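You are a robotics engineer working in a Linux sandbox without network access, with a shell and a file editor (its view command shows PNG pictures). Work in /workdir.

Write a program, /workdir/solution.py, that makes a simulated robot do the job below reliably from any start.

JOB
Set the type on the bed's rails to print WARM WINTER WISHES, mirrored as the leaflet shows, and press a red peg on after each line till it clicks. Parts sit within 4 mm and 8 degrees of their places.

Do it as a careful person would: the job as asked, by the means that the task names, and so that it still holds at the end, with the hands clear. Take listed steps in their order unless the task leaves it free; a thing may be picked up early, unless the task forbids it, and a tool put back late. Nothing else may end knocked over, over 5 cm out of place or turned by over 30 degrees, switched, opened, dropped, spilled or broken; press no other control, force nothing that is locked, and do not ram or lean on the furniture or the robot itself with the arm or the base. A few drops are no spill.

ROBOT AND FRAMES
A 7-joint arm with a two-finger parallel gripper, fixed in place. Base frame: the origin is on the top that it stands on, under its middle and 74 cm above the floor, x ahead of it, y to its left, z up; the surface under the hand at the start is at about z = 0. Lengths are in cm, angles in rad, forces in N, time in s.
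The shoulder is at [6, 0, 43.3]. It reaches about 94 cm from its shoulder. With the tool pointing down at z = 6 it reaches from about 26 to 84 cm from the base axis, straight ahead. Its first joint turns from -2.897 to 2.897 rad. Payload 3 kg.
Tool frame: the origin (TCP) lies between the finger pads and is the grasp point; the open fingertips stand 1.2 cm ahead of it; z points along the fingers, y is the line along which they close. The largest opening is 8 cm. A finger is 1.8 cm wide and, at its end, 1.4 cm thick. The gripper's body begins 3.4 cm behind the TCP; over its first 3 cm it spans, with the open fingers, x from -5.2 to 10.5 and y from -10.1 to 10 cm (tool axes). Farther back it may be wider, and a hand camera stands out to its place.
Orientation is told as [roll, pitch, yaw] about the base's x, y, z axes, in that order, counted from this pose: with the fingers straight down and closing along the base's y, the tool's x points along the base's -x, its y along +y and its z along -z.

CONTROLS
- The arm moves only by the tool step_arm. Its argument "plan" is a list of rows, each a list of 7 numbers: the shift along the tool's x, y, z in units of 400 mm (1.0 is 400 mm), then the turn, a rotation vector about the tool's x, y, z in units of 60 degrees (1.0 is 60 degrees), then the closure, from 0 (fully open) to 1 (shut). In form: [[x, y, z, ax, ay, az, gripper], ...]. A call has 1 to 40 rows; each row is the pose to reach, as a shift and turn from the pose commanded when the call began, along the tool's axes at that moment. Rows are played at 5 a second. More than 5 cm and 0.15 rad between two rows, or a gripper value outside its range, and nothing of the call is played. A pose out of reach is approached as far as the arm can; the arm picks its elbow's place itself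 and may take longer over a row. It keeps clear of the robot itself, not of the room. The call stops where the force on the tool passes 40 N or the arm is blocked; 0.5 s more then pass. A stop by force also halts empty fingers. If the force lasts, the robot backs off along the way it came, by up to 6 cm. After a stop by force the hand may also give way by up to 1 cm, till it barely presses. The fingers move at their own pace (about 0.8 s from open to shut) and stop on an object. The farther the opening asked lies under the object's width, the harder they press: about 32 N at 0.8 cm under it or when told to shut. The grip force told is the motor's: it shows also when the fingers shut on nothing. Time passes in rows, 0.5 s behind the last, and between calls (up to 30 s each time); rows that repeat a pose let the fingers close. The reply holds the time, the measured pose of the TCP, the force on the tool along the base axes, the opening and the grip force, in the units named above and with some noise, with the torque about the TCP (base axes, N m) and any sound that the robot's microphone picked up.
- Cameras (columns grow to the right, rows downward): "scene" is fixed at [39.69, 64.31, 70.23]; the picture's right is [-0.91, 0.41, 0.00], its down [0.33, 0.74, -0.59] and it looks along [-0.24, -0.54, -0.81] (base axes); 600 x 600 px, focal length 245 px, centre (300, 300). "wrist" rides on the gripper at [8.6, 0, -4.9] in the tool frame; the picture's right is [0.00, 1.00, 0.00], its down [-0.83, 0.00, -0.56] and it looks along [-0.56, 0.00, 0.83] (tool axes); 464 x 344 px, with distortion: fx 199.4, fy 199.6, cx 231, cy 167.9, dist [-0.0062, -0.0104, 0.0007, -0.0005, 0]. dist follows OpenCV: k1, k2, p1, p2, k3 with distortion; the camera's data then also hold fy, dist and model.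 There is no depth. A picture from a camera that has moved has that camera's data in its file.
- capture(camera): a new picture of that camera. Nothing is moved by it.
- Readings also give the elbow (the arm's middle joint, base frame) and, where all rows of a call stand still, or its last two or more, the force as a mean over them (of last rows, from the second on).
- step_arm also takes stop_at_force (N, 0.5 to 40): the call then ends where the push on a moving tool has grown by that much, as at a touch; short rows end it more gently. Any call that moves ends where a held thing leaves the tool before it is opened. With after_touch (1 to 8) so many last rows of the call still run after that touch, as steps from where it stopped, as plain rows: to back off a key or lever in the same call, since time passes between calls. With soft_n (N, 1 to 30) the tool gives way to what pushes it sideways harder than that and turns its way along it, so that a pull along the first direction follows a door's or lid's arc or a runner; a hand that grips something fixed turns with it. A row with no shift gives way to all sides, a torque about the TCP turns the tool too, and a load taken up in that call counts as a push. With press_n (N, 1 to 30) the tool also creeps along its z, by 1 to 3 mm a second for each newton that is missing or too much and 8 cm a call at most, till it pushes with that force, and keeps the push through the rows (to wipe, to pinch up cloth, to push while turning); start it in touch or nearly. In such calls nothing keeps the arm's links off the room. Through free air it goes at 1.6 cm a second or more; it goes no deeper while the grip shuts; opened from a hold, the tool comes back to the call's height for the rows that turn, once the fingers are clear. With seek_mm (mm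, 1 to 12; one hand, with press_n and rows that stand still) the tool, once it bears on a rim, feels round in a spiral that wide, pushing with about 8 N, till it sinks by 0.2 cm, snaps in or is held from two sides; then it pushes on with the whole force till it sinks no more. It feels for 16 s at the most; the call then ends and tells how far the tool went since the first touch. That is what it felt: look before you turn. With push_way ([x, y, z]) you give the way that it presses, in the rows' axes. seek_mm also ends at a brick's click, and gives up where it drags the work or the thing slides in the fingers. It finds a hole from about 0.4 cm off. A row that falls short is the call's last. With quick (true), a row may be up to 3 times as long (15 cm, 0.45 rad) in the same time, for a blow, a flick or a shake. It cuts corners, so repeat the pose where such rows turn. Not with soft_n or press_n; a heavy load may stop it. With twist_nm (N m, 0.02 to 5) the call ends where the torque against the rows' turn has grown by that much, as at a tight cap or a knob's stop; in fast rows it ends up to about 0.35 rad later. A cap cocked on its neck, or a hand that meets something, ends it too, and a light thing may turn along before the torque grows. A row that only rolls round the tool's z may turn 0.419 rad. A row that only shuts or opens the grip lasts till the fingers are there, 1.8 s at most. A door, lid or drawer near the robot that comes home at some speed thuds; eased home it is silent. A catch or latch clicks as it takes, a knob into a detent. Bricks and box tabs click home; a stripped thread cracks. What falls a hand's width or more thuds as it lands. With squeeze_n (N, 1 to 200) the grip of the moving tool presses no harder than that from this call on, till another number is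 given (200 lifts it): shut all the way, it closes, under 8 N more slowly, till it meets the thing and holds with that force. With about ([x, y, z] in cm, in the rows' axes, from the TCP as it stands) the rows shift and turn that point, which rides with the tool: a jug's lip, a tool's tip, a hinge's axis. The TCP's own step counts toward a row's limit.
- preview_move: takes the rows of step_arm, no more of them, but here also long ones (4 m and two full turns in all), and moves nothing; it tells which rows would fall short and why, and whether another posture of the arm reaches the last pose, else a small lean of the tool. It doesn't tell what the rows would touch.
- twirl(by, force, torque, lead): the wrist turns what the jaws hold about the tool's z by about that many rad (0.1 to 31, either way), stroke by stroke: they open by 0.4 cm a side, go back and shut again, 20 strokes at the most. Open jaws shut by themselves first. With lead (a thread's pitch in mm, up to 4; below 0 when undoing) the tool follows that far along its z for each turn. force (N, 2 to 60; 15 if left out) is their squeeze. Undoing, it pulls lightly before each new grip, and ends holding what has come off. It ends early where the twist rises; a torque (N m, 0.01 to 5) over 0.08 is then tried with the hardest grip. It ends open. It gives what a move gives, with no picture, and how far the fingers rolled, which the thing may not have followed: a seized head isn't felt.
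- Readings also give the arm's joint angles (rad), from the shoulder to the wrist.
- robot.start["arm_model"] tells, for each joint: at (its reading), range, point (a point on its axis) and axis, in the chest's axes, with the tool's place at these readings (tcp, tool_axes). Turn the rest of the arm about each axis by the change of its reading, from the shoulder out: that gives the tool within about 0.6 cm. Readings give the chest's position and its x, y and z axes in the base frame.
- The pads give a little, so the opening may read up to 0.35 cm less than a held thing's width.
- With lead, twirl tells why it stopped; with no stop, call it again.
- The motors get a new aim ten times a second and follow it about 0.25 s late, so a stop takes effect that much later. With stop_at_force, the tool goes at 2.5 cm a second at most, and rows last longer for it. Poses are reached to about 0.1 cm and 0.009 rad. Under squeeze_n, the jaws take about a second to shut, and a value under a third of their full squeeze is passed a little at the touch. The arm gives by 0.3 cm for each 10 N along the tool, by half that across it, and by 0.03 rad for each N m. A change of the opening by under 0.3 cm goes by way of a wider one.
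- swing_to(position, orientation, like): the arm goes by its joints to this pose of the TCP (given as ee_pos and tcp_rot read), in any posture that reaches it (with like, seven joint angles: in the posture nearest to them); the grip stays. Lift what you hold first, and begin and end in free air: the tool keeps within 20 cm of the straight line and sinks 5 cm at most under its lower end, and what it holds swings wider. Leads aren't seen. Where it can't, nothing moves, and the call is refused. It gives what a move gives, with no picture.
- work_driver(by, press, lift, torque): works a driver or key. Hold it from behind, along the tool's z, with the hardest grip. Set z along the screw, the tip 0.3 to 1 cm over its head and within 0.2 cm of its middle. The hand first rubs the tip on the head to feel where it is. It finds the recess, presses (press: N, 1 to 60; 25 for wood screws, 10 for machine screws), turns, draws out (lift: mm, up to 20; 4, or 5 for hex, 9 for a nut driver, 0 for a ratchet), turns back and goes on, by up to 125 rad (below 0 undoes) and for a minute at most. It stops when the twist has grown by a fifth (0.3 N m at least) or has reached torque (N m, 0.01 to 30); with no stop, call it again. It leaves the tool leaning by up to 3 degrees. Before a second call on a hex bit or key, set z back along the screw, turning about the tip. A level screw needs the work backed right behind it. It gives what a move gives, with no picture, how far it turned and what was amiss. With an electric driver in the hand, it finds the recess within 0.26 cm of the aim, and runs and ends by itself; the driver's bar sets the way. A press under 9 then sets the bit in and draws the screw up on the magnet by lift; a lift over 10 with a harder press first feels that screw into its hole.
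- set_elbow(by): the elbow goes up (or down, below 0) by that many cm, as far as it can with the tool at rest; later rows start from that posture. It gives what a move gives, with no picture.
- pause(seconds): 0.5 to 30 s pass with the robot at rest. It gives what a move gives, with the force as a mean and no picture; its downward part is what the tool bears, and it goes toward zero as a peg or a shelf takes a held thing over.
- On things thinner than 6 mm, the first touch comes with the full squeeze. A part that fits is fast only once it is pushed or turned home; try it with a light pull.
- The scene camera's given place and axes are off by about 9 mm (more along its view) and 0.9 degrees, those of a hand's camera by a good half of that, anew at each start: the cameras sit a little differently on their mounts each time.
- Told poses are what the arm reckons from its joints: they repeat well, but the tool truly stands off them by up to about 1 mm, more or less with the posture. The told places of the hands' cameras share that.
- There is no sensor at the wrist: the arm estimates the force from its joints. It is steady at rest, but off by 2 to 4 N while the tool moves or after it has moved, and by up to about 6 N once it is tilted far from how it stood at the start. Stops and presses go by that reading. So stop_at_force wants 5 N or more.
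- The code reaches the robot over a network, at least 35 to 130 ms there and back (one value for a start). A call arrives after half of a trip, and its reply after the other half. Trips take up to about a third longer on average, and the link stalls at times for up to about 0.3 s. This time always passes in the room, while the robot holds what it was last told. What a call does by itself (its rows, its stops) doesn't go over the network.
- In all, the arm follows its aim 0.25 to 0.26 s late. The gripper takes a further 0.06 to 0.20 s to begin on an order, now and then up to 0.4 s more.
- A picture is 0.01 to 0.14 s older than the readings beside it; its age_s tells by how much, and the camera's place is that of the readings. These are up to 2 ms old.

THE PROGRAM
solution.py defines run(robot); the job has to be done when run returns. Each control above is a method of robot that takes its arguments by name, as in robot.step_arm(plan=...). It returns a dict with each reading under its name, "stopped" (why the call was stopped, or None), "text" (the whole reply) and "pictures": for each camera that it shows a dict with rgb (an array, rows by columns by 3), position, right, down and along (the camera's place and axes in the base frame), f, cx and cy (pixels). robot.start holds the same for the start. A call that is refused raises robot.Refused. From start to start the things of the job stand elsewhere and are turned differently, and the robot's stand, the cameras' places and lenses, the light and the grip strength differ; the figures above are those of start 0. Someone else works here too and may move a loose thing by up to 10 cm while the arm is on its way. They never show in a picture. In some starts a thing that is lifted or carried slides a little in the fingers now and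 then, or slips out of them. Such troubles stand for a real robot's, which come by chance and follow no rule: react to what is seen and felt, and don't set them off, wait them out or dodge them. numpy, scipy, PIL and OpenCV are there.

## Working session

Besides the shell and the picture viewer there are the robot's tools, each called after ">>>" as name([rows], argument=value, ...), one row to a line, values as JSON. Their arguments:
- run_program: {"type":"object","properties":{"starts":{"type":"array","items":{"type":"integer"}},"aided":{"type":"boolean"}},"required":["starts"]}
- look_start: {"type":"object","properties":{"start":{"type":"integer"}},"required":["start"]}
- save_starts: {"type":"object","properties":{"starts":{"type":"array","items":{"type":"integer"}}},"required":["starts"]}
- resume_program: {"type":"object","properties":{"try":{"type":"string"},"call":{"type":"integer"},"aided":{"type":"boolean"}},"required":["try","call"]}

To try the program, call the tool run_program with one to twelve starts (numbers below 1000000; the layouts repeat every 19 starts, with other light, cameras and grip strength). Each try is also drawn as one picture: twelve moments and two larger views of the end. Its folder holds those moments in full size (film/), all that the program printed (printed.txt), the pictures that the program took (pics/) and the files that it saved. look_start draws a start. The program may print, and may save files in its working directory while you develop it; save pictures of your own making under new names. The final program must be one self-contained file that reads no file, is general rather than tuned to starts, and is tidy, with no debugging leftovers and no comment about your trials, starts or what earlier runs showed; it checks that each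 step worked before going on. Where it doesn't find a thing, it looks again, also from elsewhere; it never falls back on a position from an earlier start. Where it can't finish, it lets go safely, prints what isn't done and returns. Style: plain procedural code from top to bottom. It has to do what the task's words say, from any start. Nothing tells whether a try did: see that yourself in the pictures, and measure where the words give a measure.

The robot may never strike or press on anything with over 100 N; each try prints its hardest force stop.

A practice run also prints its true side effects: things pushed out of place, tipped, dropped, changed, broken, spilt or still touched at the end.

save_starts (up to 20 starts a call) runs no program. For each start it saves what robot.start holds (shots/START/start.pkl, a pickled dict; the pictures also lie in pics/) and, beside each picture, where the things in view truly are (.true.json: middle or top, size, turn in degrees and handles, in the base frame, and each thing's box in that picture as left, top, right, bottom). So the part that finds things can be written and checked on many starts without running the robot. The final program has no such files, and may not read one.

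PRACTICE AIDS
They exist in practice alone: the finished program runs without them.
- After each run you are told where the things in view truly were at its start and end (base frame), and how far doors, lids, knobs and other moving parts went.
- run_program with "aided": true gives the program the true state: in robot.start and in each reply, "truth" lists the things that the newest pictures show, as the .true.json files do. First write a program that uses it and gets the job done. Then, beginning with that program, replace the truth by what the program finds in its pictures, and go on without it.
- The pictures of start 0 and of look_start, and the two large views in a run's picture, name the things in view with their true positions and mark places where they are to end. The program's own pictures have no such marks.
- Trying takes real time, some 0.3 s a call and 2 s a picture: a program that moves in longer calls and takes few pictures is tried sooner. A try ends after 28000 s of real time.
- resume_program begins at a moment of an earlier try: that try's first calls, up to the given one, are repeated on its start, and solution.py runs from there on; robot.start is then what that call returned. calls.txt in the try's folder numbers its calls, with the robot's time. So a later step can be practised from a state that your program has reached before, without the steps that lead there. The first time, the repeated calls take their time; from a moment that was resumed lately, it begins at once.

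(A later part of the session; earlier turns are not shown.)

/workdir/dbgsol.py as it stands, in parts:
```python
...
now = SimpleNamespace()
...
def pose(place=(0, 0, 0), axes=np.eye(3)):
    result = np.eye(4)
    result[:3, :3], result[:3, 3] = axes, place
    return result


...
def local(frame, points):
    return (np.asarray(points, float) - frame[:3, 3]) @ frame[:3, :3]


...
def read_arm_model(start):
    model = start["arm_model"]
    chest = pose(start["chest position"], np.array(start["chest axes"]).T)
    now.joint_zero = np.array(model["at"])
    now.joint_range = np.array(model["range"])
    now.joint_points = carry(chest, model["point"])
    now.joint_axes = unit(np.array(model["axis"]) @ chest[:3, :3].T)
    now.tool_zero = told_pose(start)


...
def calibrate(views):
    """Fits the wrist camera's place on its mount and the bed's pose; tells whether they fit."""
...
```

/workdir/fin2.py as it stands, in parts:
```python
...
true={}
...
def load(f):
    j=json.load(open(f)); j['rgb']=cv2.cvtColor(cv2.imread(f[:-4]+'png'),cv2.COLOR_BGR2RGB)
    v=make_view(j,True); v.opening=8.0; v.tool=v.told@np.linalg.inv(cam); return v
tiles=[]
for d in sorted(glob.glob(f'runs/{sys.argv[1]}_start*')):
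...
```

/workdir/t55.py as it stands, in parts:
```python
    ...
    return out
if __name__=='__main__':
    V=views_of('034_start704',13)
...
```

View /workdir/a.png

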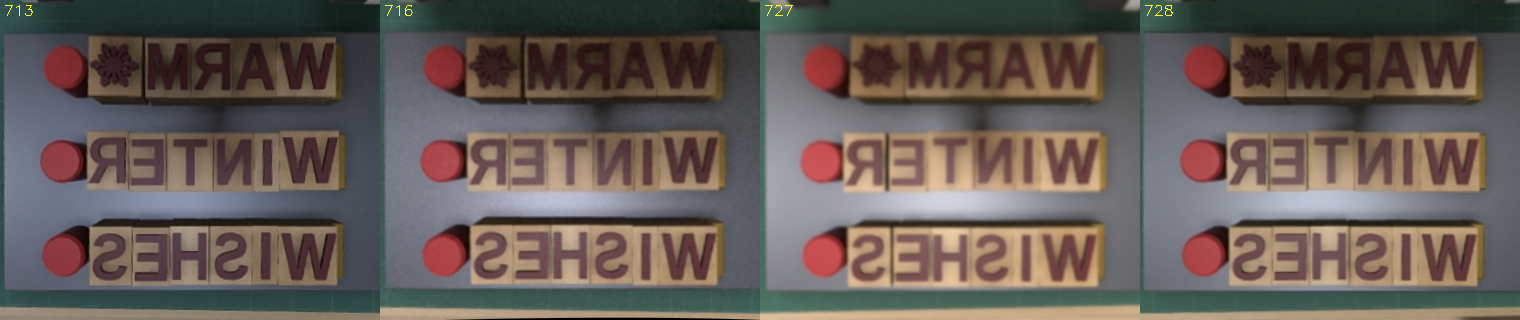

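```bash
cd /workdir && python3 final.py && rm -rf old/src_039 && cp -r src old/src_039 && cp solution.py old/solution_039.py && grep -n "open(\|pickle\|DBG\|truth" solution.py; diff <(cat runs/037_start727/solution.py) solution.py; ls runs | sed 's/.*start//' | sort -n | uniq | awk '$1>=739' | tr '\n' ' '
```

```text
unused top ['run']
2097 lines; 0 over 120; max 120
5,6c5,7
< toward the brass stops and y toward the leaflet. A block's frame lies in its middle,
< with x along its groove, y toward the head of its letter and z out of its face.
---
> toward the brass stops and y toward the leaflet; the mat's frame is the bed's as it
> was first found. A block's frame lies in its middle, with x along its groove,
> y toward the head of its letter and z out of its face.
253,254c254,255
<     return [box((-200, 43, 0), (200, 200, 200), now.bed), box((-200, 31, 0), (-30, 43, 12), now.bed),
<             box((48, 27, 0), (200, 43, 20), now.bed), box((69, -200, 0), (200, 200, 200), now.bed)]
---
>     return [box((-200, 43, 0), (200, 200, 200), now.mat), box((-200, 31, 0), (-30, 43, 12), now.mat),
>             box((48, 27, 0), (200, 43, 20), now.mat), box((69, -200, 0), (200, 200, 200), now.mat)]
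271c272
<     mat = box((*(middle - half), -5), (*(middle + half), MAT_TOP), now.bed)
---
>     mat = box((*(middle - half), -5), (*(middle + half), MAT_TOP), now.mat)
333a335,339
> def slipped():
>     """Whether the fingers have shut on nothing while they should hold a part."""
>     return now.held is not None and now.reply["gripper_width"] < 0.9
> 
> 
347c353
<     return not reply["stopped"] and distance < 1.2 and angle < 0.05
---
>     return not reply["stopped"] and not slipped() and distance < 1.2 and angle < 0.05
441a448,450
>     swept = [finger_points(width) for width in np.arange(widest, now.reply["gripper_width"] + 0.5, -1.0)]
>     if swept and clearance([now.tool], np.vstack(swept), small_solids())[0] < 0.3:
>         rise(4.0)
736c745,746
<         now.mount, now.bed = nudge(values[:6]), flat_pose(*values[6:])
---
>         now.mount = nudge(values[:6])
>         now.mat = now.bed = flat_pose(*values[6:])
739a750,766
> def follow_bed(views):
>     """Updates the poses of the bed and of the type that is set, if the views show that the bed has been pushed."""
>     prior = values = np.r_[now.bed[:2, 3], yaw_of(now.bed)]
>     for reach in (24, 14, 8, 4, 2, 2):
>         seen = [(view, *bed_edges(view, flat_pose(*values), reach, False)) for view in views]
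>         fit = least_squares(lambda values: np.concatenate(
>             [edge_misses(view, carry(flat_pose(*values), points), found) for view, points, found in seen]
>             + [(values - prior) / (1, 1, 0.1)]), values, loss="soft_l1", f_scale=max(0.4, reach / 8))
>         values = fit.x
>     bed = flat_pose(*values)
>     if len(fit.fun) > 80 and np.median(np.abs(fit.fun)) < 0.75 and not alike(bed, now.bed, 0.1, 0.01):
>         for part in now.parts:
>             if part.slot:
>                 part.pose = bed @ np.linalg.inv(now.bed) @ part.pose
>         now.bed = bed
> 
> 
798,800c825,827
<     at = local(now.bed, points)[..., :2]
<     on_mat = (np.abs(at - MAT_MIDDLE) < np.array(MAT_SIZE) / 2 + MAT_RIM).all(-1)
<     height = np.where((np.abs(at) < np.array(BED_SIZE) / 2).all(-1), BED_TOP, on_mat * MAT_TOP)
---
>     on_mat = (np.abs(local(now.mat, points)[..., :2] - MAT_MIDDLE) < np.array(MAT_SIZE) / 2 + MAT_RIM).all(-1)
>     on_bed = (np.abs(local(now.bed, points)[..., :2]) < np.array(BED_SIZE) / 2).all(-1)
>     height = np.where(on_bed, BED_TOP, on_mat * MAT_TOP)
1658c1685
<     if now.held and now.reply["gripper_width"] < 0.9:
---
>     if slipped():
1662c1689,1690
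<         play([now.tool], 3.0)
---
>         if now.tool[2, 3] < TYPE_TOP + 3:
>             rise(4.0)
1815c1843
<     if not creep(held_by(goal, -back - 0.1, 0, 1.0), 7, 0.4):
---
>     if slipped() or not creep(held_by(goal, -back - 0.1, 0, 1.0), 7, 0.4):
1820c1848,1850
<         if held_offset(goal)[2] < 0.28 or now.reply["gripper_width"] < 0.9:
---
>         if slipped():
>             return False
>         if held_offset(goal)[2] < 0.28:
1826c1856
<         if held_offset(goal)[0] < -0.1:
---
>         if held_offset(goal)[0] < -0.1 and not slipped():
1834c1864
<     if not creep(held_by(goal, 0, 0, 1.6), 7, 0.4):
---
>     if slipped() or not creep(held_by(goal, 0, 0, 1.6), 7, 0.4):
1838c1868
<     if "snap" not in str(now.reply.get("heard")) and now.reply["gripper_width"] > 0.9:
---
>     if "snap" not in str(now.reply.get("heard")) and not slipped():
1977,1978c2007,2010
<             if take(part, slot_grasp) and deliver(slot):
<                 return True
---
>             if take(part, slot_grasp):
>                 if deliver(slot):
>                     return True
>                 follow_bed(tour(BED_VIEWS[1:]))
1999a2032
>     follow_bed(views)
2026c2059
<         now.bed = find_mat(far)
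---
>         now.mat = now.bed = find_mat(far)
```

>>> run_program(starts=[739,740,741,742,743,744,745,746,747,748,749,750])

```text
start 739: the program ran to its end; ended at 848 s after 551 calls; force stops 0; side effects: none; picture: runs/039_start739/film.png
truly, at the start (base frame, cm): letter w block middle [50.7, 35.0, 1.2], turned 148.0 degrees; letter a block middle [52.5, 40.7, 1.2], turned 39.0 degrees; letter r block middle [67.8, 26.2, 1.2], turned -20.0 degrees; letter m block middle [30.6, -22.1, 2.1], turned -157.0 degrees; snowflake block middle [26.4, -28.9, 2.1], turned -18.0 degrees; letter w block middle [32.8, -27.0, 2.1], turned -60.0 degrees; letter i block middle [40.2, -16.1, 2.1], turned -32.0 degrees; letter n block middle [59.1, 17.7, 2.1], turned -153.0 degrees; letter t block middle [40.1, 32.6, 1.2], turned -91.0 degrees; letter e block middle [32.1, -33.0, 1.0], turned -38.0 degrees; letter r block middle [64.1, 11.9, 2.1], turned -148.0 degrees; letter w block middle [33.8, 15.3, 1.6], turned 74.0 degrees; letter i block middle [45.9, 24.0, 2.1], turned 30.0 degrees; letter s block middle [46.9, -15.1, 1.8], turned -102.0 degrees; letter h block middle [49.1, -3.3, 2.1], turned -124.0 degrees; letter e block middle [52.1, -7.3, 2.1], turned -59.0 degrees
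truly, at the end (base frame, cm): letter w block middle [37.1, -4.4, 3.2], turned -135.0 degrees; letter a block middle [39.0, -2.6, 3.2], turned -135.0 degrees; letter r block middle [40.8, 6.1, 3.2], turned -135.0 degrees; letter m block middle [42.1, 0.6, 3.2], turned -135.0 degrees; snowflake block middle [44.0, 2.4, 3.2], turned -135.0 degrees; letter w block middle [33.6, -1.1, 3.2], turned -135.0 degrees; letter i block middle [31.8, 3.9, 3.2], turned -135.0 degrees; letter n block middle [36.3, 1.6, 3.2], turned -135.0 degrees; letter t block middle [37.8, 3.1, 3.2], turned -135.0 degrees; letter e block middle [35.8, 8.0, 3.2], turned -135.0 degrees; letter r block middle [40.5, -1.0, 3.2], turned -135.0 degrees; letter w block middle [30.2, 2.4, 3.2], turned -135.0 degrees; letter i block middle [35.1, 0.4, 3.2], turned -135.0 degrees; letter s block middle [37.3, 9.4, 3.2], turned -135.0 degrees; letter h block middle [34.5, 6.6, 3.2], turned -135.0 degrees; letter e block middle [39.4, 4.6, 3.2], turned -135.0 degrees

start 740: the program ran to its end; ended at 1130 s after 704 calls; force stops 0; side effects: none; picture: runs/039_start740/film.png
truly, at the start (base frame, cm): letter w block middle [69.7, 23.2, 2.1], turned 96.0 degrees; letter a block middle [66.9, 42.4, 2.1], turned -180.0 degrees; letter r block middle [76.5, 37.0, 1.2], turned 123.0 degrees; letter m block middle [25.5, 2.7, 2.1], turned 51.0 degrees; snowflake block middle [37.9, 27.0, 1.2], turned 28.0 degrees; letter w block middle [23.1, -5.0, 2.1], turned -52.0 degrees; letter i block middle [20.6, -12.5, 1.2], turned 131.0 degrees; letter n block middle [64.9, 13.4, 2.1], turned -23.0 degrees; letter t block middle [80.3, 23.4, 1.2], turned -84.0 degrees; letter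 e block middle [40.7, -11.5, 2.1], turned -59.0 degrees; letter r block middle [53.0, 48.7, 1.2], turned 124.0 degrees; letter w block middle [28.6, -13.7, 2.1], turned -169.0 degrees; letter i block middle [62.0, 39.8, 2.1], turned -15.0 degrees; letter s block middle [57.6, 0.5, 1.1], turned 150.0 degrees; letter h block middle [45.7, -7.5, 2.1], turned -72.0 degrees; letter e block middle [57.6, 41.4, 2.1], turned 157.0 degrees
truly, at the end (base frame, cm): letter w block middle [43.9, 9.6, 3.2], turned -136.0 degrees; letter a block middle [45.8, 11.4, 3.2], turned -136.0 degrees; letter r block middle [47.8, 20.2, 3.2], turned -136.0 degrees; letter m block middle [49.1, 14.6, 3.2], turned -136.0 degrees; snowflake block middle [51.0, 16.5, 3.2], turned -136.0 degrees; letter w block middle [37.2, 16.4, 3.2], turned -134.0 degrees; letter i block middle [38.7, 18.0, 3.2], turned -135.0 degrees; letter n block middle [43.3, 15.7, 3.2], turned 44.0 degrees; letter t block middle [44.8, 17.3, 3.2], turned -136.0 degrees; letter e block middle [46.4, 18.7, 3.2], turned -136.0 degrees; letter r block middle [47.5, 13.1, 3.2], turned -136.0 degrees; letter w block middle [40.6, 13.0, 3.2], turned -136.0 degrees; letter i block middle [42.1, 14.5, 3.2], turned 45.0 degrees; letter s block middle [44.5, 23.7, 3.2], turned -135.0 degrees; letter h block middle [41.6, 20.8, 3.2], turned -135.0 degrees; letter e block middle [43.0, 22.2, 3.2], turned -135.0 degrees
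The fingers missed a part; looking at it again.
Not done: line 2, place 6 (R).
Not done: line 1, place 6 (red peg).
Not done: line 2, place 7 (red peg).
Not done: line 3, place 7 (red peg).

start 741: the program ran to its end; ended at 678 s after 465 calls; force stops 0; side effects: none; picture: runs/039_start741/film.png
truly, at the start (base frame, cm): letter w block middle [27.9, 19.4, 1.2], turned 91.0 degrees; letter a block middle [45.3, 23.6, 2.1], turned -155.0 degrees; letter r block middle [25.5, 6.6, 1.2], turned -127.0 degrees; letter m block middle [22.1, 12.6, 1.2], turned -116.0 degrees; snowflake block middle [33.4, -19.4, 2.1], turned 42.0 degrees; letter w block middle [31.0, -6.8, 2.1], turned 68.0 degrees; letter i block middle [30.9, -13.9, 2.1], turned 22.0 degrees; letter n block middle [61.0, 12.2, 2.1], turned 34.0 degrees; letter t block middle [61.4, 39.2, 1.2], turned 49.0 degrees; letter e block middle [19.9, -29.9, 1.2], turned -165.0 degrees; letter r block middle [43.4, 38.8, 1.2], turned 121.0 degrees; letter w block middle [26.1, -9.8, 2.1], turned 140.0 degrees; letter i block middle [45.4, 32.8, 1.2], turned 75.0 degrees; letter s block middle [11.8, -19.0, 1.2], turned 81.0 degrees; letter h block middle [51.9, 0.6, 2.1], turned 3.0 degrees; letter e block middle [58.4, 1.1, 2.1], turned -164.0 degrees
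truly, at the end (base frame, cm): letter w block middle [40.5, -0.8, 3.2], turned -135.0 degrees; letter a block middle [42.4, 1.0, 3.2], turned -135.0 degrees; letter r block middle [44.4, 9.7, 3.2], turned -135.0 degrees; letter m block middle [45.5, 4.1, 3.2], turned -135.0 degrees; snowflake block middle [47.4, 5.8, 3.2], turned -135.0 degrees; letter w block middle [37.1, 2.4, 3.2], turned -135.0 degrees; letter i block middle [35.2, 7.4, 3.2], turned 45.0 degrees; letter n block middle [39.8, 5.1, 3.2], turned 45.0 degrees; letter t block middle [41.4, 6.7, 3.2], turned -135.0 degrees; letter e block middle [42.9, 8.2, 3.2], turned -135.0 degrees; letter r block middle [44.0, 2.5, 3.2], turned -135.0 degrees; letter w block middle [33.7, 5.9, 3.2], turned -135.0 degrees; letter i block middle [38.6, 3.9, 3.2], turned 45.0 degrees; letter s block middle [40.8, 12.9, 3.2], turned -135.0 degrees; letter h block middle [37.9, 10.1, 3.2], turned -135.0 degrees; letter e block middle [39.3, 11.5, 3.2], turned -135.0 degrees

start 742: the program ran to its end; ended at 748 s after 494 calls; force stops 0; side effects: none; picture: runs/039_start742/film.png
truly, at the start (base frame, cm): letter w block middle [70.0, -31.9, 1.5], turned 14.0 degrees; letter a block middle [67.2, -39.4, 2.1], turned -64.0 degrees; letter r block middle [37.1, -6.6, 1.2], turned 68.0 degrees; letter m block middle [12.1, -41.7, 2.1], turned -61.0 degrees; snowflake block middle [44.2, -35.6, 2.1], turned 176.0 degrees; letter w block middle [-2.4, -30.8, 1.6], turned 105.0 degrees; letter i block middle [0.6, -22.1, 2.1], turned 2.0 degrees; letter n block middle [64.8, -13.7, 1.2], turned 94.0 degrees; letter t block middle [44.8, -3.0, 1.2], turned -30.0 degrees; letter e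 block middle [6.2, -37.9, 2.1], turned -137.0 degrees; letter r block middle [68.2, -17.9, 1.8], turned 114.0 degrees; letter w block middle [-3.6, -36.9, 1.2], turned 161.0 degrees; letter i block middle [32.4, -35.8, 2.1], turned -178.0 degrees; letter s block middle [19.4, -22.3, 2.1], turned -13.0 degrees; letter h block middle [6.2, -23.9, 2.1], turned -155.0 degrees; letter e block middle [60.8, -43.4, 1.8], turned 4.0 degrees
truly, at the end (base frame, cm): letter w block middle [28.0, -19.7, 3.2], turned -180.0 degrees; letter a block middle [30.7, -29.4, 3.2], turned -180.0 degrees; letter r block middle [32.9, -29.4, 3.2], turned 180.0 degrees; letter m block middle [35.1, -29.4, 3.2], turned 180.0 degrees; snowflake block middle [37.8, -29.4, 3.2], turned 0.0 degrees; letter w block middle [27.9, -24.6, 3.2], turned 180.0 degrees; letter i block middle [30.2, -19.7, 3.2], turned -180.0 degrees; letter n block middle [31.8, -24.6, 3.2], turned 180.0 degrees; letter t block middle [34.0, -24.6, 3.2], turned 180.0 degrees; letter e block middle [36.1, -24.6, 3.2], turned -180.0 degrees; letter r block middle [38.1, -24.5, 3.2], turned -180.0 degrees; letter w block middle [28.1, -29.4, 3.2], turned -180.0 degrees; letter i block middle [30.1, -24.6, 3.2], turned 0.0 degrees; letter s block middle [31.9, -19.7, 3.2], turned -180.0 degrees; letter h block middle [34.0, -19.7, 3.2], turned -180.0 degrees; letter e block middle [36.0, -19.8, 3.2], turned 180.0 degrees

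start 743: the program ran to its end; ended at 750 s after 497 calls; force stops 0; side effects: none; picture: runs/039_start743/film.png
truly, at the start (base frame, cm): letter w block middle [76.0, -18.7, 1.2], turned 88.0 degrees; letter a block middle [58.6, -29.2, 2.1], turned 115.0 degrees; letter r block middle [54.3, -4.8, 1.2], turned -48.0 degrees; snowflake block middle [10.3, -23.5, 2.1], turned 83.0 degrees; letter w block middle [33.0, -36.2, 2.1], turned -59.0 degrees; letter i block middle [4.9, -34.0, 2.1], turned 152.0 degrees; letter n block middle [67.6, -44.6, 1.6], turned 4.0 degrees; letter t block middle [50.8, -37.1, 2.1], turned 80.0 degrees; letter e block middle [26.8, -40.4, 2.1], turned 73.0 degrees; letter r block middle [58.2, -17.6, 2.1], turned -83.0 degrees; letter w block middle [29.9, -13.0, 1.2], turned -162.0 degrees; letter i block middle [59.5, -37.4, 2.1], turned 143.0 degrees; letter s block middle [38.9, -45.7, 1.1], turned -73.0 degrees; letter h block middle [19.6, -33.8, 2.1], turned -25.0 degrees; letter e block middle [72.2, -40.8, 2.1], turned -106.0 degrees; letter s block middle [5.6, -38.8, 2.1], turned -46.0 degrees
truly, at the end (base frame, cm): letter w block middle [32.8, -24.5, 3.2], turned 180.0 degrees; letter a block middle [35.6, -29.3, 3.2], turned 180.0 degrees; letter r block middle [43.0, -24.5, 3.2], turned -180.0 degrees; letter m block middle [40.0, -29.3, 3.2], turned 180.0 degrees; snowflake block middle [42.7, -29.3, 3.2], turned 0.0 degrees; letter w block middle [33.0, -29.3, 3.2], turned 180.0 degrees; letter i block middle [35.1, -19.6, 3.2], turned 180.0 degrees; letter n block middle [36.7, -24.5, 3.2], turned 180.0 degrees; letter t block middle [38.9, -24.5, 3.2], turned -180.0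 degrees; letter e block middle [40.9, -19.7, 3.2], turned -180.0 degrees; letter r block middle [37.8, -29.3, 3.2], turned 180.0 degrees; letter w block middle [32.9, -19.6, 3.2], turned 180.0 degrees; letter i block middle [35.0, -24.5, 3.2], turned 0.0 degrees; letter s block middle [42.9, -19.7, 3.2], turned 180.0 degrees; letter h block middle [38.9, -19.7, 3.2], turned -180.0 degrees; letter e block middle [41.0, -24.5, 3.2], turned 180.0 degrees

start 744: the program ran to its end; ended at 775 s after 529 calls; force stops 0; side effects: none; picture: runs/039_start744/film.png
truly, at the start (base frame, cm): letter w block middle [13.0, 57.3, 1.2], turned 180.0 degrees; letter a block middle [10.5, 50.1, 1.2], turned 84.0 degrees; letter r block middle [40.1, 65.1, 2.1], turned -162.0 degrees; letter m block middle [23.3, 13.0, 2.1], turned -115.0 degrees; snowflake block middle [45.1, 15.4, 1.4], turned -158.0 degrees; letter w block middle [40.3, 39.2, 2.1], turned 94.0 degrees; letter i block middle [44.2, 9.3, 1.7], turned 72.0 degrees; letter n block middle [36.1, 44.4, 2.1], turned 11.0 degrees; letter t block middle [24.8, 74.0, 1.6], turned 179.0 degrees; letter e block middle [33.3, 5.0, 2.1], turned 106.0 degrees; letter r block middle [18.9, 61.1, 2.1], turned -77.0 degrees; letter w block middle [41.6, 21.3, 2.1], turned 144.0 degrees; letter i block middle [38.1, 75.6, 1.2], turned -99.0 degrees; letter s block middle [9.4, 28.3, 1.2], turned 85.0 degrees; letter h block middle [26.4, -0.1, 1.2], turned -39.0 degrees; letter e block middle [29.3, 75.6, 1.2], turned 177.0 degrees
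truly, at the end (base frame, cm): letter w block middle [29.3, 33.1, 3.2], turned -90.0 degrees; letter a block middle [29.3, 35.8, 3.2], turned -90.0 degrees; letter r block middle [24.5, 43.2, 3.2], turned -90.0 degrees; letter m block middle [29.3, 40.2, 3.2], turned -90.0 degrees; snowflake block middle [29.3, 42.7, 3.2], turned -90.0 degrees; letter w block middle [19.7, 33.0, 3.2], turned -90.0 degrees; letter i block middle [24.5, 35.1, 3.2], turned -90.0 degrees; letter n block middle [24.5, 36.8, 3.2], turned 90.0 degrees; letter t block middle [24.4, 39.0, 3.2], turned -90.0 degrees; letter e block middle [24.5, 41.1, 3.2], turned -90.0 degrees; letter r block middle [29.3, 37.9, 3.2], turned -90.0 degrees; letter w block middle [24.5, 33.0, 3.2], turned -90.0 degrees; letter i block middle [19.6, 35.2, 3.2], turned 90.0 degrees; letter s block middle [19.6, 43.0, 3.2], turned -90.0 degrees; letter h block middle [19.6, 39.0, 3.2], turned -90.0 degrees; letter e block middle [19.6, 41.0, 3.2], turned -90.0 degrees

start 745: the program ran to its end; ended at 767 s after 512 calls; force stops 0; side effects: none; picture: runs/039_start745/film.png
truly, at the start (base frame, cm): letter w block middle [47.6, 34.3, 1.2], turned -179.0 degrees; letter a block middle [63.0, 27.9, 2.1], turned -25.0 degrees; letter r block middle [68.2, 45.0, 1.2], turned -145.0 degrees; letter m block middle [26.2, -22.1, 1.6], turned 129.0 degrees; snowflake block middle [36.3, -17.7, 2.1], turned 161.0 degrees; letter w block middle [27.8, 20.1, 1.2], turned -156.0 degrees; letter i block middle [26.2, -11.5, 2.1], turned 108.0 degrees; letter n block middle [63.4, 14.6, 2.1], turned 134.0 degrees; letter t block middle [71.7, 22.6, 2.1], turned -19.0 degrees; letter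 e block middle [47.3, -8.6, 2.1], turned 63.0 degrees; letter r block middle [40.7, 27.7, 1.2], turned 59.0 degrees; letter w block middle [44.0, -16.4, 2.1], turned 98.0 degrees; letter i block middle [25.3, 10.4, 1.2], turned 142.0 degrees; letter s block middle [33.9, 15.2, 1.2], turned -58.0 degrees; letter h block middle [27.7, -5.4, 2.1], turned -7.0 degrees; letter e block middle [75.8, 13.5, 1.7], turned -115.0 degrees
truly, at the end (base frame, cm): letter w block middle [44.2, 2.7, 3.2], turned -135.0 degrees; letter a block middle [46.0, 4.5, 3.2], turned -135.0 degrees; letter r block middle [47.8, 13.2, 3.2], turned -135.0 degrees; letter m block middle [49.1, 7.6, 3.2], turned -135.0 degrees; snowflake block middle [51.0, 9.5, 3.2], turned 45.0 degrees; letter w block middle [40.6, 5.9, 3.2], turned -135.0 degrees; letter i block middle [42.2, 7.5, 3.2], turned -135.0 degrees; letter n block middle [43.4, 8.7, 3.2], turned -135.0 degrees; letter t block middle [44.9, 10.2, 3.2], turned -135.0 degrees; letter e block middle [46.4, 11.7, 3.2], turned -135.0 degrees; letter r block middle [47.6, 6.1, 3.2], turned -135.0 degrees; letter w block middle [37.2, 9.5, 3.2], turned -135.0 degrees; letter i block middle [38.8, 11.0, 3.2], turned 45.0 degrees; letter s block middle [40.0, 12.2, 3.2], turned -135.0 degrees; letter h block middle [41.5, 13.6, 3.2], turned -135.0 degrees; letter e block middle [42.9, 15.1, 3.2], turned -135.0 degrees

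start 746: the program ran to its end; ended at 901 s after 583 calls; force stops 0; side effects: none; picture: runs/039_start746/film.png
truly, at the start (base frame, cm): letter w block middle [66.5, 14.8, 2.1], turned 130.0 degrees; letter a block middle [45.2, 28.7, 1.1], turned 130.0 degrees; letter r block middle [35.1, 19.7, 1.2], turned -39.0 degrees; letter m block middle [32.0, -12.4, 2.1], turned 161.0 degrees; snowflake block middle [29.9, -36.3, 1.2], turned -38.0 degrees; letter w block middle [15.6, -18.1, 1.7], turned 120.0 degrees; letter i block middle [17.9, -22.5, 0.7], turned 35.0 degrees; letter n block middle [62.2, 23.3, 2.1], turned 26.0 degrees; letter t block middle [28.6, 23.4, 1.2], turned -80.0 degrees; letter e block middle [29.9, -17.6, 2.1], turned -29.0 degrees; letter r block middle [63.1, 7.0, 2.1], turned 4.0 degrees; letter w block middle [28.6, -26.0, 2.1], turned -83.0 degrees; letter i block middle [59.9, 40.4, 1.2], turned -112.0 degrees; letter s block middle [21.1, -15.7, 2.1], turned -26.0 degrees; letter h block middle [45.1, -3.8, 2.1], turned -56.0 degrees; letter e block middle [54.9, -5.2, 2.1], turned -79.0 degrees
truly, at the end (base frame, cm): letter w block middle [36.9, 2.4, 3.2], turned -135.0 degrees; letter a block middle [42.3, 0.9, 3.2], turned -135.0 degrees; letter r block middle [44.3, 9.6, 3.2], turned -135.0 degrees; letter m block middle [45.4, 4.0, 3.2], turned -135.0 degrees; snowflake block middle [47.2, 5.8, 3.2], turned 45.0 degrees; letter w block middle [33.6, 5.8, 3.2], turned -135.0 degrees; letter i block middle [35.1, 7.4, 3.2], turned -135.0 degrees; letter n block middle [39.7, 5.0, 3.2], turned 45.0 degrees; letter t block middle [41.3, 6.6, 3.2], turned -135.0 degrees; letter e block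 middle [42.8, 8.2, 3.2], turned -135.0 degrees; letter r block middle [43.9, 2.4, 3.2], turned -135.0 degrees; letter w block middle [40.5, -0.9, 3.2], turned -135.0 degrees; letter i block middle [38.4, 3.9, 3.2], turned -135.0 degrees; letter s block middle [36.4, 8.6, 3.2], turned -135.0 degrees; letter h block middle [37.8, 10.1, 3.2], turned -135.0 degrees; letter e block middle [39.2, 11.4, 3.2], turned -135.0 degrees

start 747: the program ran to its end; ended at 875 s after 590 calls; force stops 0; side effects: none; picture: runs/039_start747/film.png
truly, at the start (base frame, cm): letter w block middle [21.7, 72.1, 1.2], turned -43.0 degrees; letter a block middle [45.7, 49.0, 1.1], turned -125.0 degrees; letter r block middle [24.1, 60.4, 2.1], turned -44.0 degrees; letter m block middle [39.4, -6.4, 1.8], turned 30.0 degrees; snowflake block middle [25.8, 12.0, 2.1], turned -85.0 degrees; letter w block middle [35.1, 41.0, 2.1], turned -178.0 degrees; letter i block middle [34.0, -5.3, 2.1], turned 85.0 degrees; letter n block middle [34.7, 58.8, 2.1], turned -37.0 degrees; letter t block middle [35.7, 35.5, 2.1], turned 39.0 degrees; letter e block middle [40.1, 16.7, 2.1], turned 63.0 degrees; letter r block middle [11.0, 39.1, 1.2], turned -138.0 degrees; letter w block middle [42.0, 10.8, 2.1], turned -51.0 degrees; letter i block middle [25.3, 65.9, 1.2], turned 95.0 degrees; letter s block middle [40.0, 2.3, 2.1], turned 104.0 degrees; letter h block middle [21.3, 7.1, 2.1], turned 79.0 degrees; letter e block middle [39.1, 22.8, 2.1], turned -178.0 degrees
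truly, at the end (base frame, cm): letter w block middle [24.5, 23.0, 3.2], turned -90.0 degrees; letter a block middle [29.3, 25.8, 3.2], turned -90.0 degrees; letter r block middle [24.5, 33.2, 3.2], turned -90.0 degrees; letter m block middle [29.3, 30.2, 3.2], turned -90.0 degrees; snowflake block middle [29.3, 32.8, 3.2], turned 90.0 degrees; letter w block middle [29.3, 23.1, 3.2], turned -90.0 degrees; letter i block middle [19.7, 25.3, 3.2], turned -90.0 degrees; letter n block middle [24.5, 26.8, 3.2], turned 90.0 degrees; letter t block middle [24.5, 29.0, 3.2], turned -90.0 degrees; letter e block middle [19.7, 31.0, 3.2], turned -90.0 degrees; letter r block middle [29.3, 27.9, 3.2], turned -90.0 degrees; letter w block middle [19.7, 23.1, 3.2], turned -90.0 degrees; letter i block middle [24.5, 25.1, 3.2], turned -90.0 degrees; letter s block middle [19.7, 27.0, 3.2], turned -90.0 degrees; letter h block middle [19.7, 29.1, 3.2], turned -90.0 degrees; letter e block middle [24.5, 31.2, 3.2], turned -90.0 degrees

start 748: the program ran to its end; ended at 1051 s after 697 calls; force stops 0; side effects: none; picture: runs/039_start748/film.png
truly, at the start (base frame, cm): letter w block middle [1.6, 58.3, 1.2], turned 158.0 degrees; letter a block middle [42.2, 57.7, 2.1], turned -179.0 degrees; letter r block middle [16.1, 57.0, 2.1], turned 101.0 degrees; letter m block middle [43.7, 27.8, 1.8], turned 38.0 degrees; snowflake block middle [27.1, 3.1, 1.7], turned 162.0 degrees; letter w block middle [43.9, 35.8, 1.8], turned 14.0 degrees; letter i block middle [32.3, 23.8, 2.1], turned 92.0 degrees; letter n block middle [27.6, 68.5, 2.1], turned 148.0 degrees; letter t block middle [33.2, 58.9, 2.1], turned 0.0 degrees; letter e block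 middle [40.8, 7.5, 2.1], turned 106.0 degrees; letter r block middle [39.3, 76.5, 1.2], turned -82.0 degrees; letter w block middle [37.7, 16.5, 2.1], turned -25.0 degrees; letter i block middle [24.8, 52.8, 2.1], turned 112.0 degrees; letter s block middle [44.2, 13.8, 1.7], turned -132.0 degrees; letter h block middle [7.6, 34.6, 1.2], turned -24.0 degrees; letter e block middle [38.2, 47.9, 2.1], turned -10.0 degrees
truly, at the end (base frame, cm): letter w block middle [29.3, 33.1, 3.2], turned -90.0 degrees; letter a block middle [29.3, 35.8, 3.2], turned -90.0 degrees; letter r block middle [29.3, 37.9, 3.2], turned -90.0 degrees; letter m block middle [29.3, 40.2, 3.2], turned -90.0 degrees; snowflake block middle [29.3, 42.7, 3.2], turned -90.0 degrees; letter w block middle [19.7, 33.0, 3.2], turned -90.0 degrees; letter i block middle [19.7, 35.2, 3.2], turned 90.0 degrees; letter n block middle [24.5, 36.8, 3.2], turned 90.0 degrees; letter t block middle [24.5, 39.0, 3.2], turned -90.0 degrees; letter e block middle [24.5, 41.2, 3.2], turned -90.0 degrees; letter r block middle [24.5, 43.3, 3.2], turned -90.0 degrees; letter w block middle [24.5, 32.9, 3.2], turned -90.0 degrees; letter i block middle [24.5, 35.1, 3.2], turned 90.0 degrees; letter s block middle [19.6, 43.1, 3.2], turned -90.0 degrees; letter h block middle [19.7, 39.0, 3.2], turned -90.0 degrees; letter e block middle [19.7, 40.9, 3.2], turned -90.0 degrees
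A part slipped out of the fingers; looking for it.
A part slipped out of the fingers; looking for it.
A part slipped out of the fingers; looking for it.
A part slipped out of the fingers; looking for it.
A part slipped out of the fingers; looking for it.

start 749: the program ran to its end; ended at 951 s after 666 calls; force stops 0; side effects: none; picture: runs/039_start749/film.png
truly, at the start (base frame, cm): letter w block middle [28.2, 71.5, 2.1], turned 151.0 degrees; letter a block middle [24.7, 65.4, 2.1], turned -11.0 degrees; letter r block middle [39.5, 76.0, 2.1], turned -54.0 degrees; letter m block middle [43.5, 21.6, 1.8], turned 81.0 degrees; snowflake block middle [36.9, 7.6, 1.6], turned 24.0 degrees; letter w block middle [41.7, 12.1, 2.1], turned 171.0 degrees; letter i block middle [27.6, 23.5, 2.1], turned 124.0 degrees; letter n block middle [17.2, 81.1, 1.2], turned -177.0 degrees; letter t block middle [13.0, 73.1, 1.2], turned 52.0 degrees; letter e block middle [37.6, 18.1, 2.1], turned 62.0 degrees; letter r block middle [45.6, 57.6, 1.1], turned -4.0 degrees; letter w block middle [41.5, 44.7, 2.1], turned -6.0 degrees; letter i block middle [42.6, 66.6, 2.1], turned -66.0 degrees; letter s block middle [27.5, 14.2, 2.1], turned -107.0 degrees; letter h block middle [18.9, 58.6, 2.1], turned -88.0 degrees; letter e block middle [1.6, 47.3, 1.2], turned -13.0 degrees
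truly, at the end (base frame, cm): letter w block middle [19.7, 37.9, 3.2], turned -90.0 degrees; letter a block middle [29.3, 40.7, 3.2], turned -90.0 degrees; letter r block middle [29.2, 42.9, 3.2], turned -90.0 degrees; letter m block middle [29.3, 45.1, 3.2], turned -90.0 degrees; snowflake block middle [29.3, 47.7, 3.2], turned 90.0 degrees; letter w block middle [29.3, 38.0, 3.2], turned -90.0 degrees; letter i block middle [24.5, 40.0, 3.2], turned 90.0 degrees; letter n block middle [24.5, 41.6, 3.2], turned 90.0 degrees; letter t block middle [24.5, 43.9, 3.2], turned -90.0 degrees; letter e block middle [24.5, 46.0, 3.2], turned -90.0 degrees; letter r block middle [24.4, 48.1, 3.2], turned -91.0 degrees; letter w block middle [24.5, 37.8, 3.2], turned -90.0 degrees; letter i block middle [19.7, 40.1, 3.2], turned -91.0 degrees; letter s block middle [19.7, 48.1, 3.2], turned -90.0 degrees; letter h block middle [19.7, 44.1, 3.2], turned -90.0 degrees; letter e block middle [19.6, 46.1, 3.2], turned -90.0 degrees

start 750: the program ran to its end; ended at 637 s after 447 calls; force stops 0; side effects: none; picture: runs/039_start750/film.png
truly, at the start (base frame, cm): letter w block middle [50.2, 44.8, 1.2], turned 15.0 degrees; letter a block middle [70.5, 15.8, 2.1], turned -61.0 degrees; letter r block middle [66.9, 26.6, 2.1], turned -15.0 degrees; letter m block middle [21.5, -13.9, 2.1], turned 40.0 degrees; snowflake block middle [63.9, 8.3, 2.1], turned -139.0 degrees; letter w block middle [39.8, -19.5, 2.1], turned -84.0 degrees; letter i block middle [31.2, -8.7, 2.1], turned 154.0 degrees; letter n block middle [64.7, 43.5, 1.2], turned -96.0 degrees; letter t block middle [61.5, 39.2, 2.1], turned -135.0 degrees; letter e block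 middle [24.3, -18.8, 1.8], turned 114.0 degrees; letter r block middle [74.3, 22.8, 2.1], turned 34.0 degrees; letter w block middle [47.4, -10.2, 2.1], turned 4.0 degrees; letter i block middle [71.6, 27.5, 2.1], turned 39.0 degrees; letter s block middle [49.0, -2.9, 2.1], turned 157.0 degrees; letter h block middle [39.5, -10.8, 2.1], turned 105.0 degrees; letter e block middle [65.3, 32.8, 2.1], turned -93.0 degrees
truly, at the end (base frame, cm): letter w block middle [40.7, 5.9, 3.2], turned -135.0 degrees; letter a block middle [46.0, 4.5, 3.2], turned -135.0 degrees; letter r block middle [47.6, 6.1, 3.2], turned -135.0 degrees; letter m block middle [49.1, 7.6, 3.2], turned -135.0 degrees; snowflake block middle [51.0, 9.5, 3.2], turned -135.0 degrees; letter w block middle [37.3, 9.4, 3.2], turned -135.0 degrees; letter i block middle [38.8, 10.9, 3.2], turned -135.0 degrees; letter n block middle [43.4, 8.7, 3.2], turned -135.0 degrees; letter t block middle [44.9, 10.2, 3.2], turned -135.0 degrees; letter e block middle [42.9, 15.0, 3.2], turned -135.0 degrees; letter r block middle [47.9, 13.3, 3.2], turned -135.0 degrees; letter w block middle [44.1, 2.7, 3.2], turned -135.0 degrees; letter i block middle [42.2, 7.5, 3.2], turned -135.0 degrees; letter s block middle [40.0, 12.2, 3.2], turned -135.0 degrees; letter h block middle [41.5, 13.7, 3.2], turned -135.0 degrees; letter e block middle [46.5, 11.8, 3.2], turned -135.0 degrees
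```

```bash
cd /workdir && export OMP_NUM_THREADS=1 OPENBLAS_NUM_THREADS=1; cmp solution.py old/solution_039.py && echo same; timeout 560 python3 fin2.py 039; cp a.png b.png; ls runs/039_start740/pics/*_wrist.json | wc -l
```

```text
same
739 leaflet moved [0.7 0.4] o [ 0.06  0.02 -0.01] o [ 0.08  0.01 -0.01] o [ 0.08 -0.01 -0.01] S [-0.01  0.04 -0.  ] S [ 0.12  0.04 -0.  ]
740 leaflet moved [0.6 0.3] o [0.06 0.02 0.  ] o [-0.13  0.01 -0.  ] o [ 0.03 -0.02 -0.  ] S [-0.1  -0.06 -0.01] S [-0.06 -0.02 -0.  ]
741 leaflet moved [-0.4  0.4] o [ 0.04  0.02 -0.  ] o [ 0.07  0.01 -0.  ] o [ 0.05  0.02 -0.  ] S [ 0.05 -0.04 -0.  ] S [ 0.14 -0.04 -0.  ]
742 leaflet moved [-0.7  0.2] o [-0.03  0.04 -0.01] o [-0.05  0.04 -0.  ] o [ 0.06 -0.01 -0.  ] S [-0.    0.03 -0.  ] S [-0.03  0.04 -0.  ]
743 leaflet moved [0.6 0.4] o [ 0.03  0.02 -0.01] o [ 0.02  0.03 -0.  ] o [ 0.03 -0.04 -0.  ] S [-0.02 -0.   -0.  ] S [ 0.05 -0.01 -0.  ]
744 leaflet moved [0.8 0.3] o [ 0.05 -0.02 -0.  ] o [ 0.06 -0.04 -0.  ] o [ 0.05 -0.05  0.  ] S [-0.03 -0.09 -0.  ] S [ 0.12 -0.09  0.  ]
745 leaflet moved [0.6 0.3] o [ 0.04 -0.01 -0.01] o [ 0.03 -0.01 -0.01] o [ 0.02 -0.01 -0.  ] S [-0.   -0.05  0.  ] S [ 0.06  0.01 -0.  ]
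746 leaflet moved [0.6 0.4] o [-0.02  0.05 -0.01] o [-0.02  0.04 -0.01] o [ 0.01 -0.04 -0.01] S [ 0.01  0.01 -0.  ] S [-0.05  0.04 -0.  ]
747 leaflet moved [0.6 0.4] o [ 0.04  0.01 -0.  ] o [ 0.04  0.   -0.01] o [ 0.04 -0.01 -0.01] S [-0.05  0.02 -0.  ] S [ 0.01  0.02 -0.  ]
748 leaflet moved [0.7 0.3] o [ 0.05 -0.   -0.01] o [ 0.07 -0.04 -0.01] o [ 0.06 -0.04 -0.  ] S [0.02 0.03 0.  ] S [ 0.03 -0.08 -0.  ]
749 leaflet moved [0.7 0.3] o [ 0.    0.02 -0.  ] o [-0.02 -0.03 -0.  ] o [-0.04 -0.02 -0.01] S [-0.05 -0.03  0.  ] S [-0.2   0.02 -0.  ]
750 leaflet moved [0.4 0.4] o [ 0.03  0.   -0.01] o [ 0.04  0.   -0.01] o [ 0.03  0.   -0.01] S [ 0.02 -0.    0.  ] S [ 0.05 -0.   -0.  ]
199
```

View /workdir/b.png

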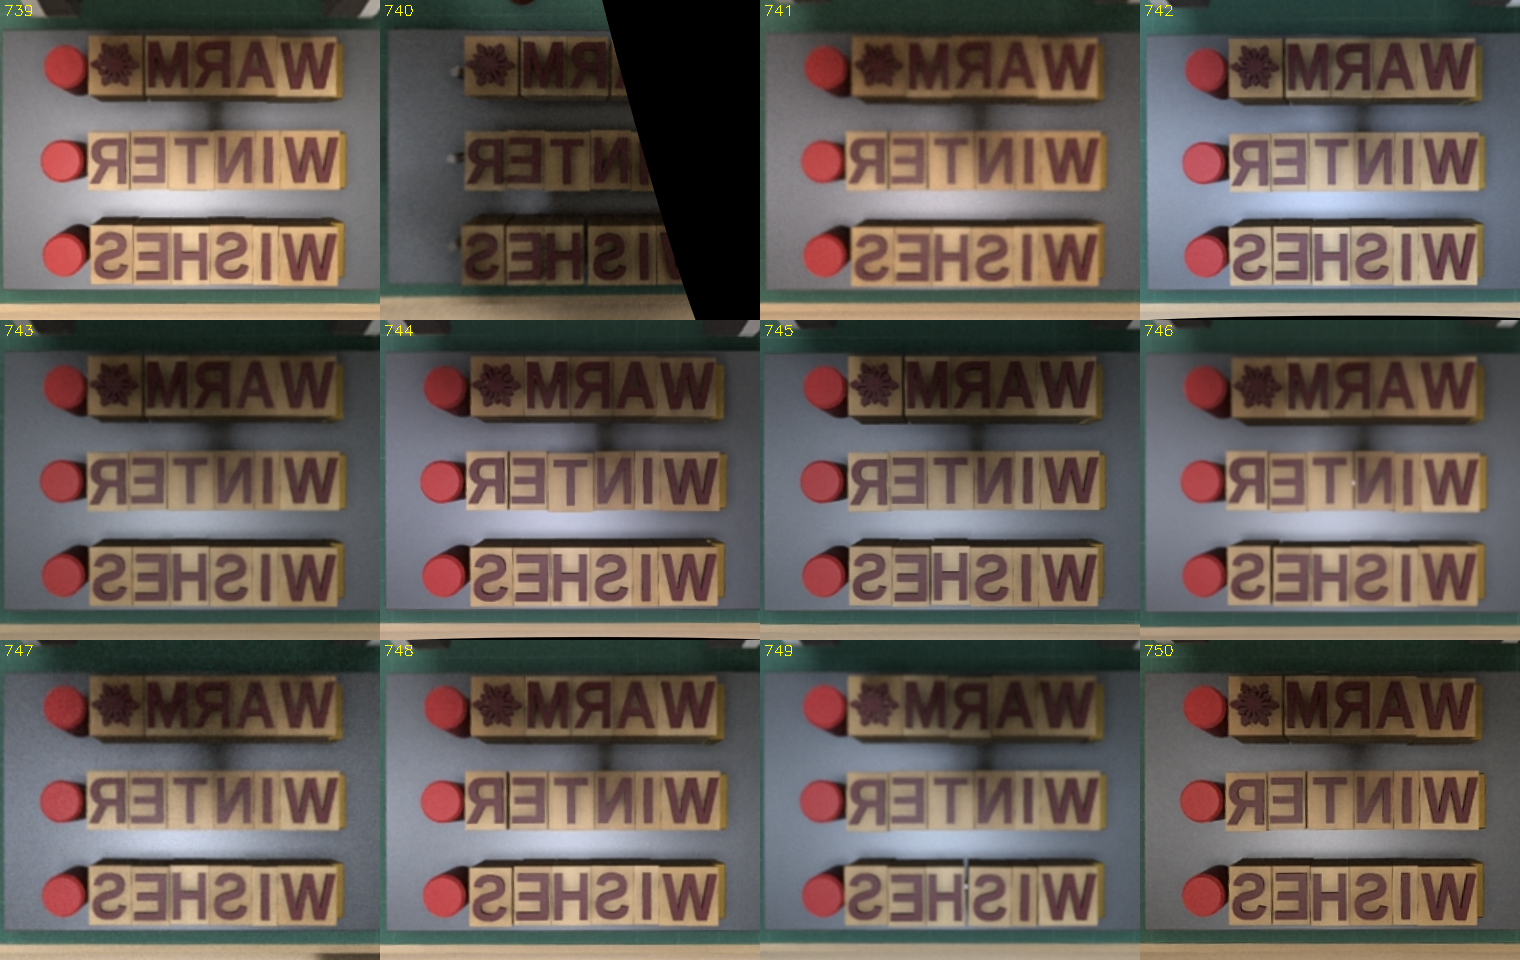

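View /workdir/runs/039_start740/film.png

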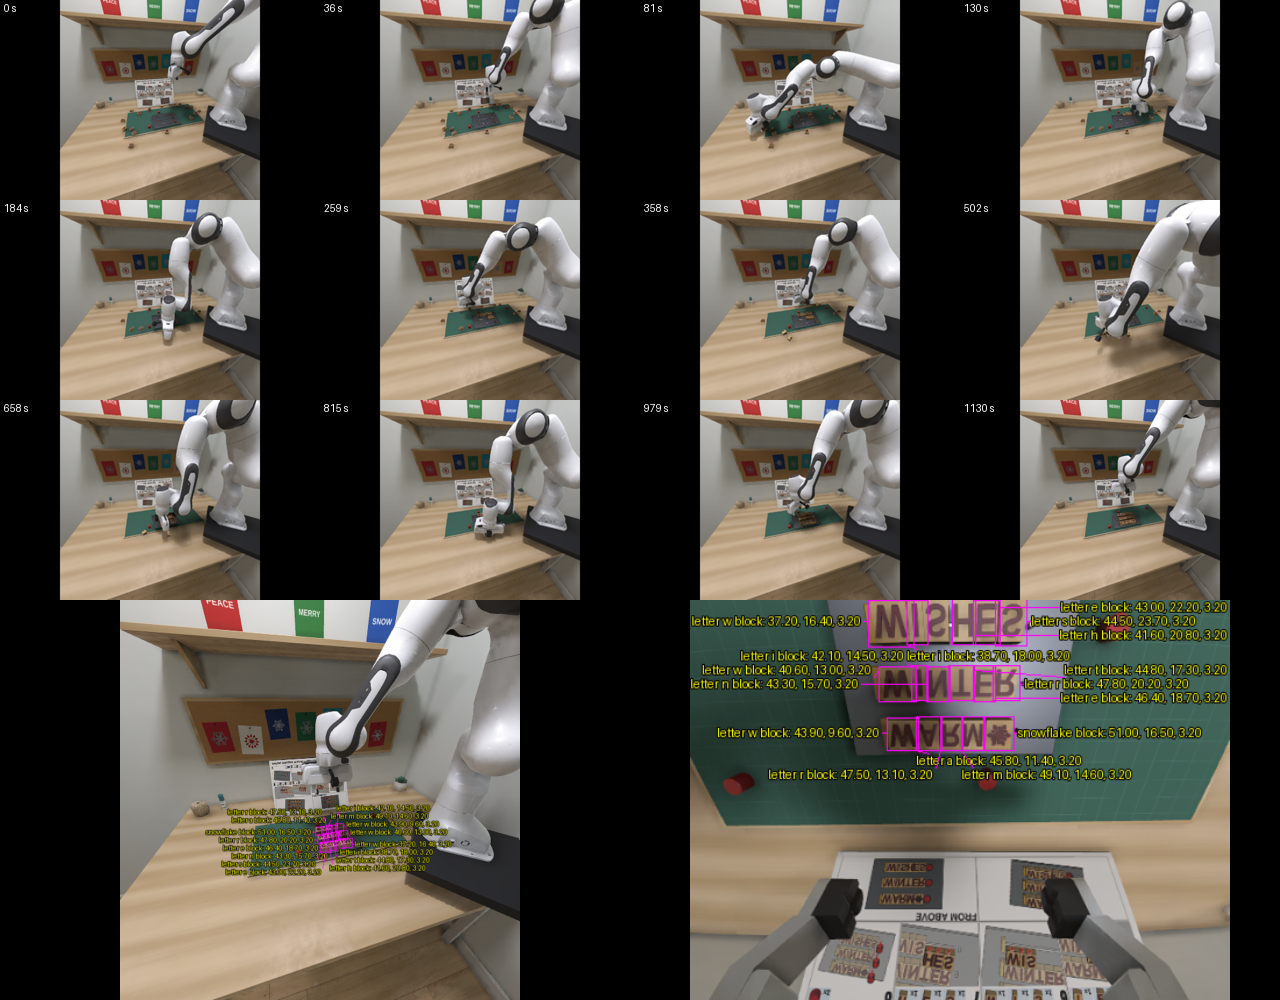

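```bash
cd /workdir && export OMP_NUM_THREADS=1 OPENBLAS_NUM_THREADS=1; cat > t63.py <<'E'
import pickle, numpy as np, json, glob, cv2, sys
import dbgsol as S
from dbgsol import *
S.DBG=lambda *a: None
src=open('fin2.py').read(); exec(src[src.index('true={}'):src.index('tiles=[]')])
d=sys.argv[1]; s=int(d.split('start')[1]); vars(now).update(true[s%19]); now.parts=[]; now.mat=now.bed; now.mount=np.eye(4); now.leaflet_doubt=(0,0)
fs=sorted(glob.glob(d+'/pics/*_wrist.json'),key=lambda f:int(f.split('/')[-1].split('_')[0]))
first=[load(f) for f in fs[1:17]]; calibrate(first); calibrate(first)
caps=[l.split()[:2] for l in open(d+'/calls.txt') if 'capture' in l]
if __name__=='__main__':
    for k in range(int(sys.argv[2]),len(fs)):
        j=json.load(open(fs[k])); told=pose(j['position'],np.array([j['right'],j['down'],j['along']]).T); t=told@np.linalg.inv(cam)
        print(k,caps[k-1],np.round(local(now.bed,t[:3,3]),1).tolist(),round(np.degrees(np.arccos(-t[2,2]))),end=' | ' if k%2 else '\n')
E
python3 t63.py runs/039_start740 17
```

```text
/workdir/t63.py:13: RuntimeWarning: invalid value encountered in arccos
  print(k,caps[k-1],np.round(local(now.bed,t[:3,3]),1).tolist(),round(np.degrees(np.arccos(-t[2,2]))),end=' | ' if k%2 else '\n')
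Traceback (most recent call last):
  File "/workdir/t63.py", line 13, in <module>
    print(k,caps[k-1],np.round(local(now.bed,t[:3,3]),1).tolist(),round(np.degrees(np.arccos(-t[2,2]))),end=' | ' if k%2 else '\n')
                                                                  ~~~~~^^^^^^^^^^^^^^^^^^^^^^^^^^^^^^^^
ValueError: cannot convert float NaN to integer
```

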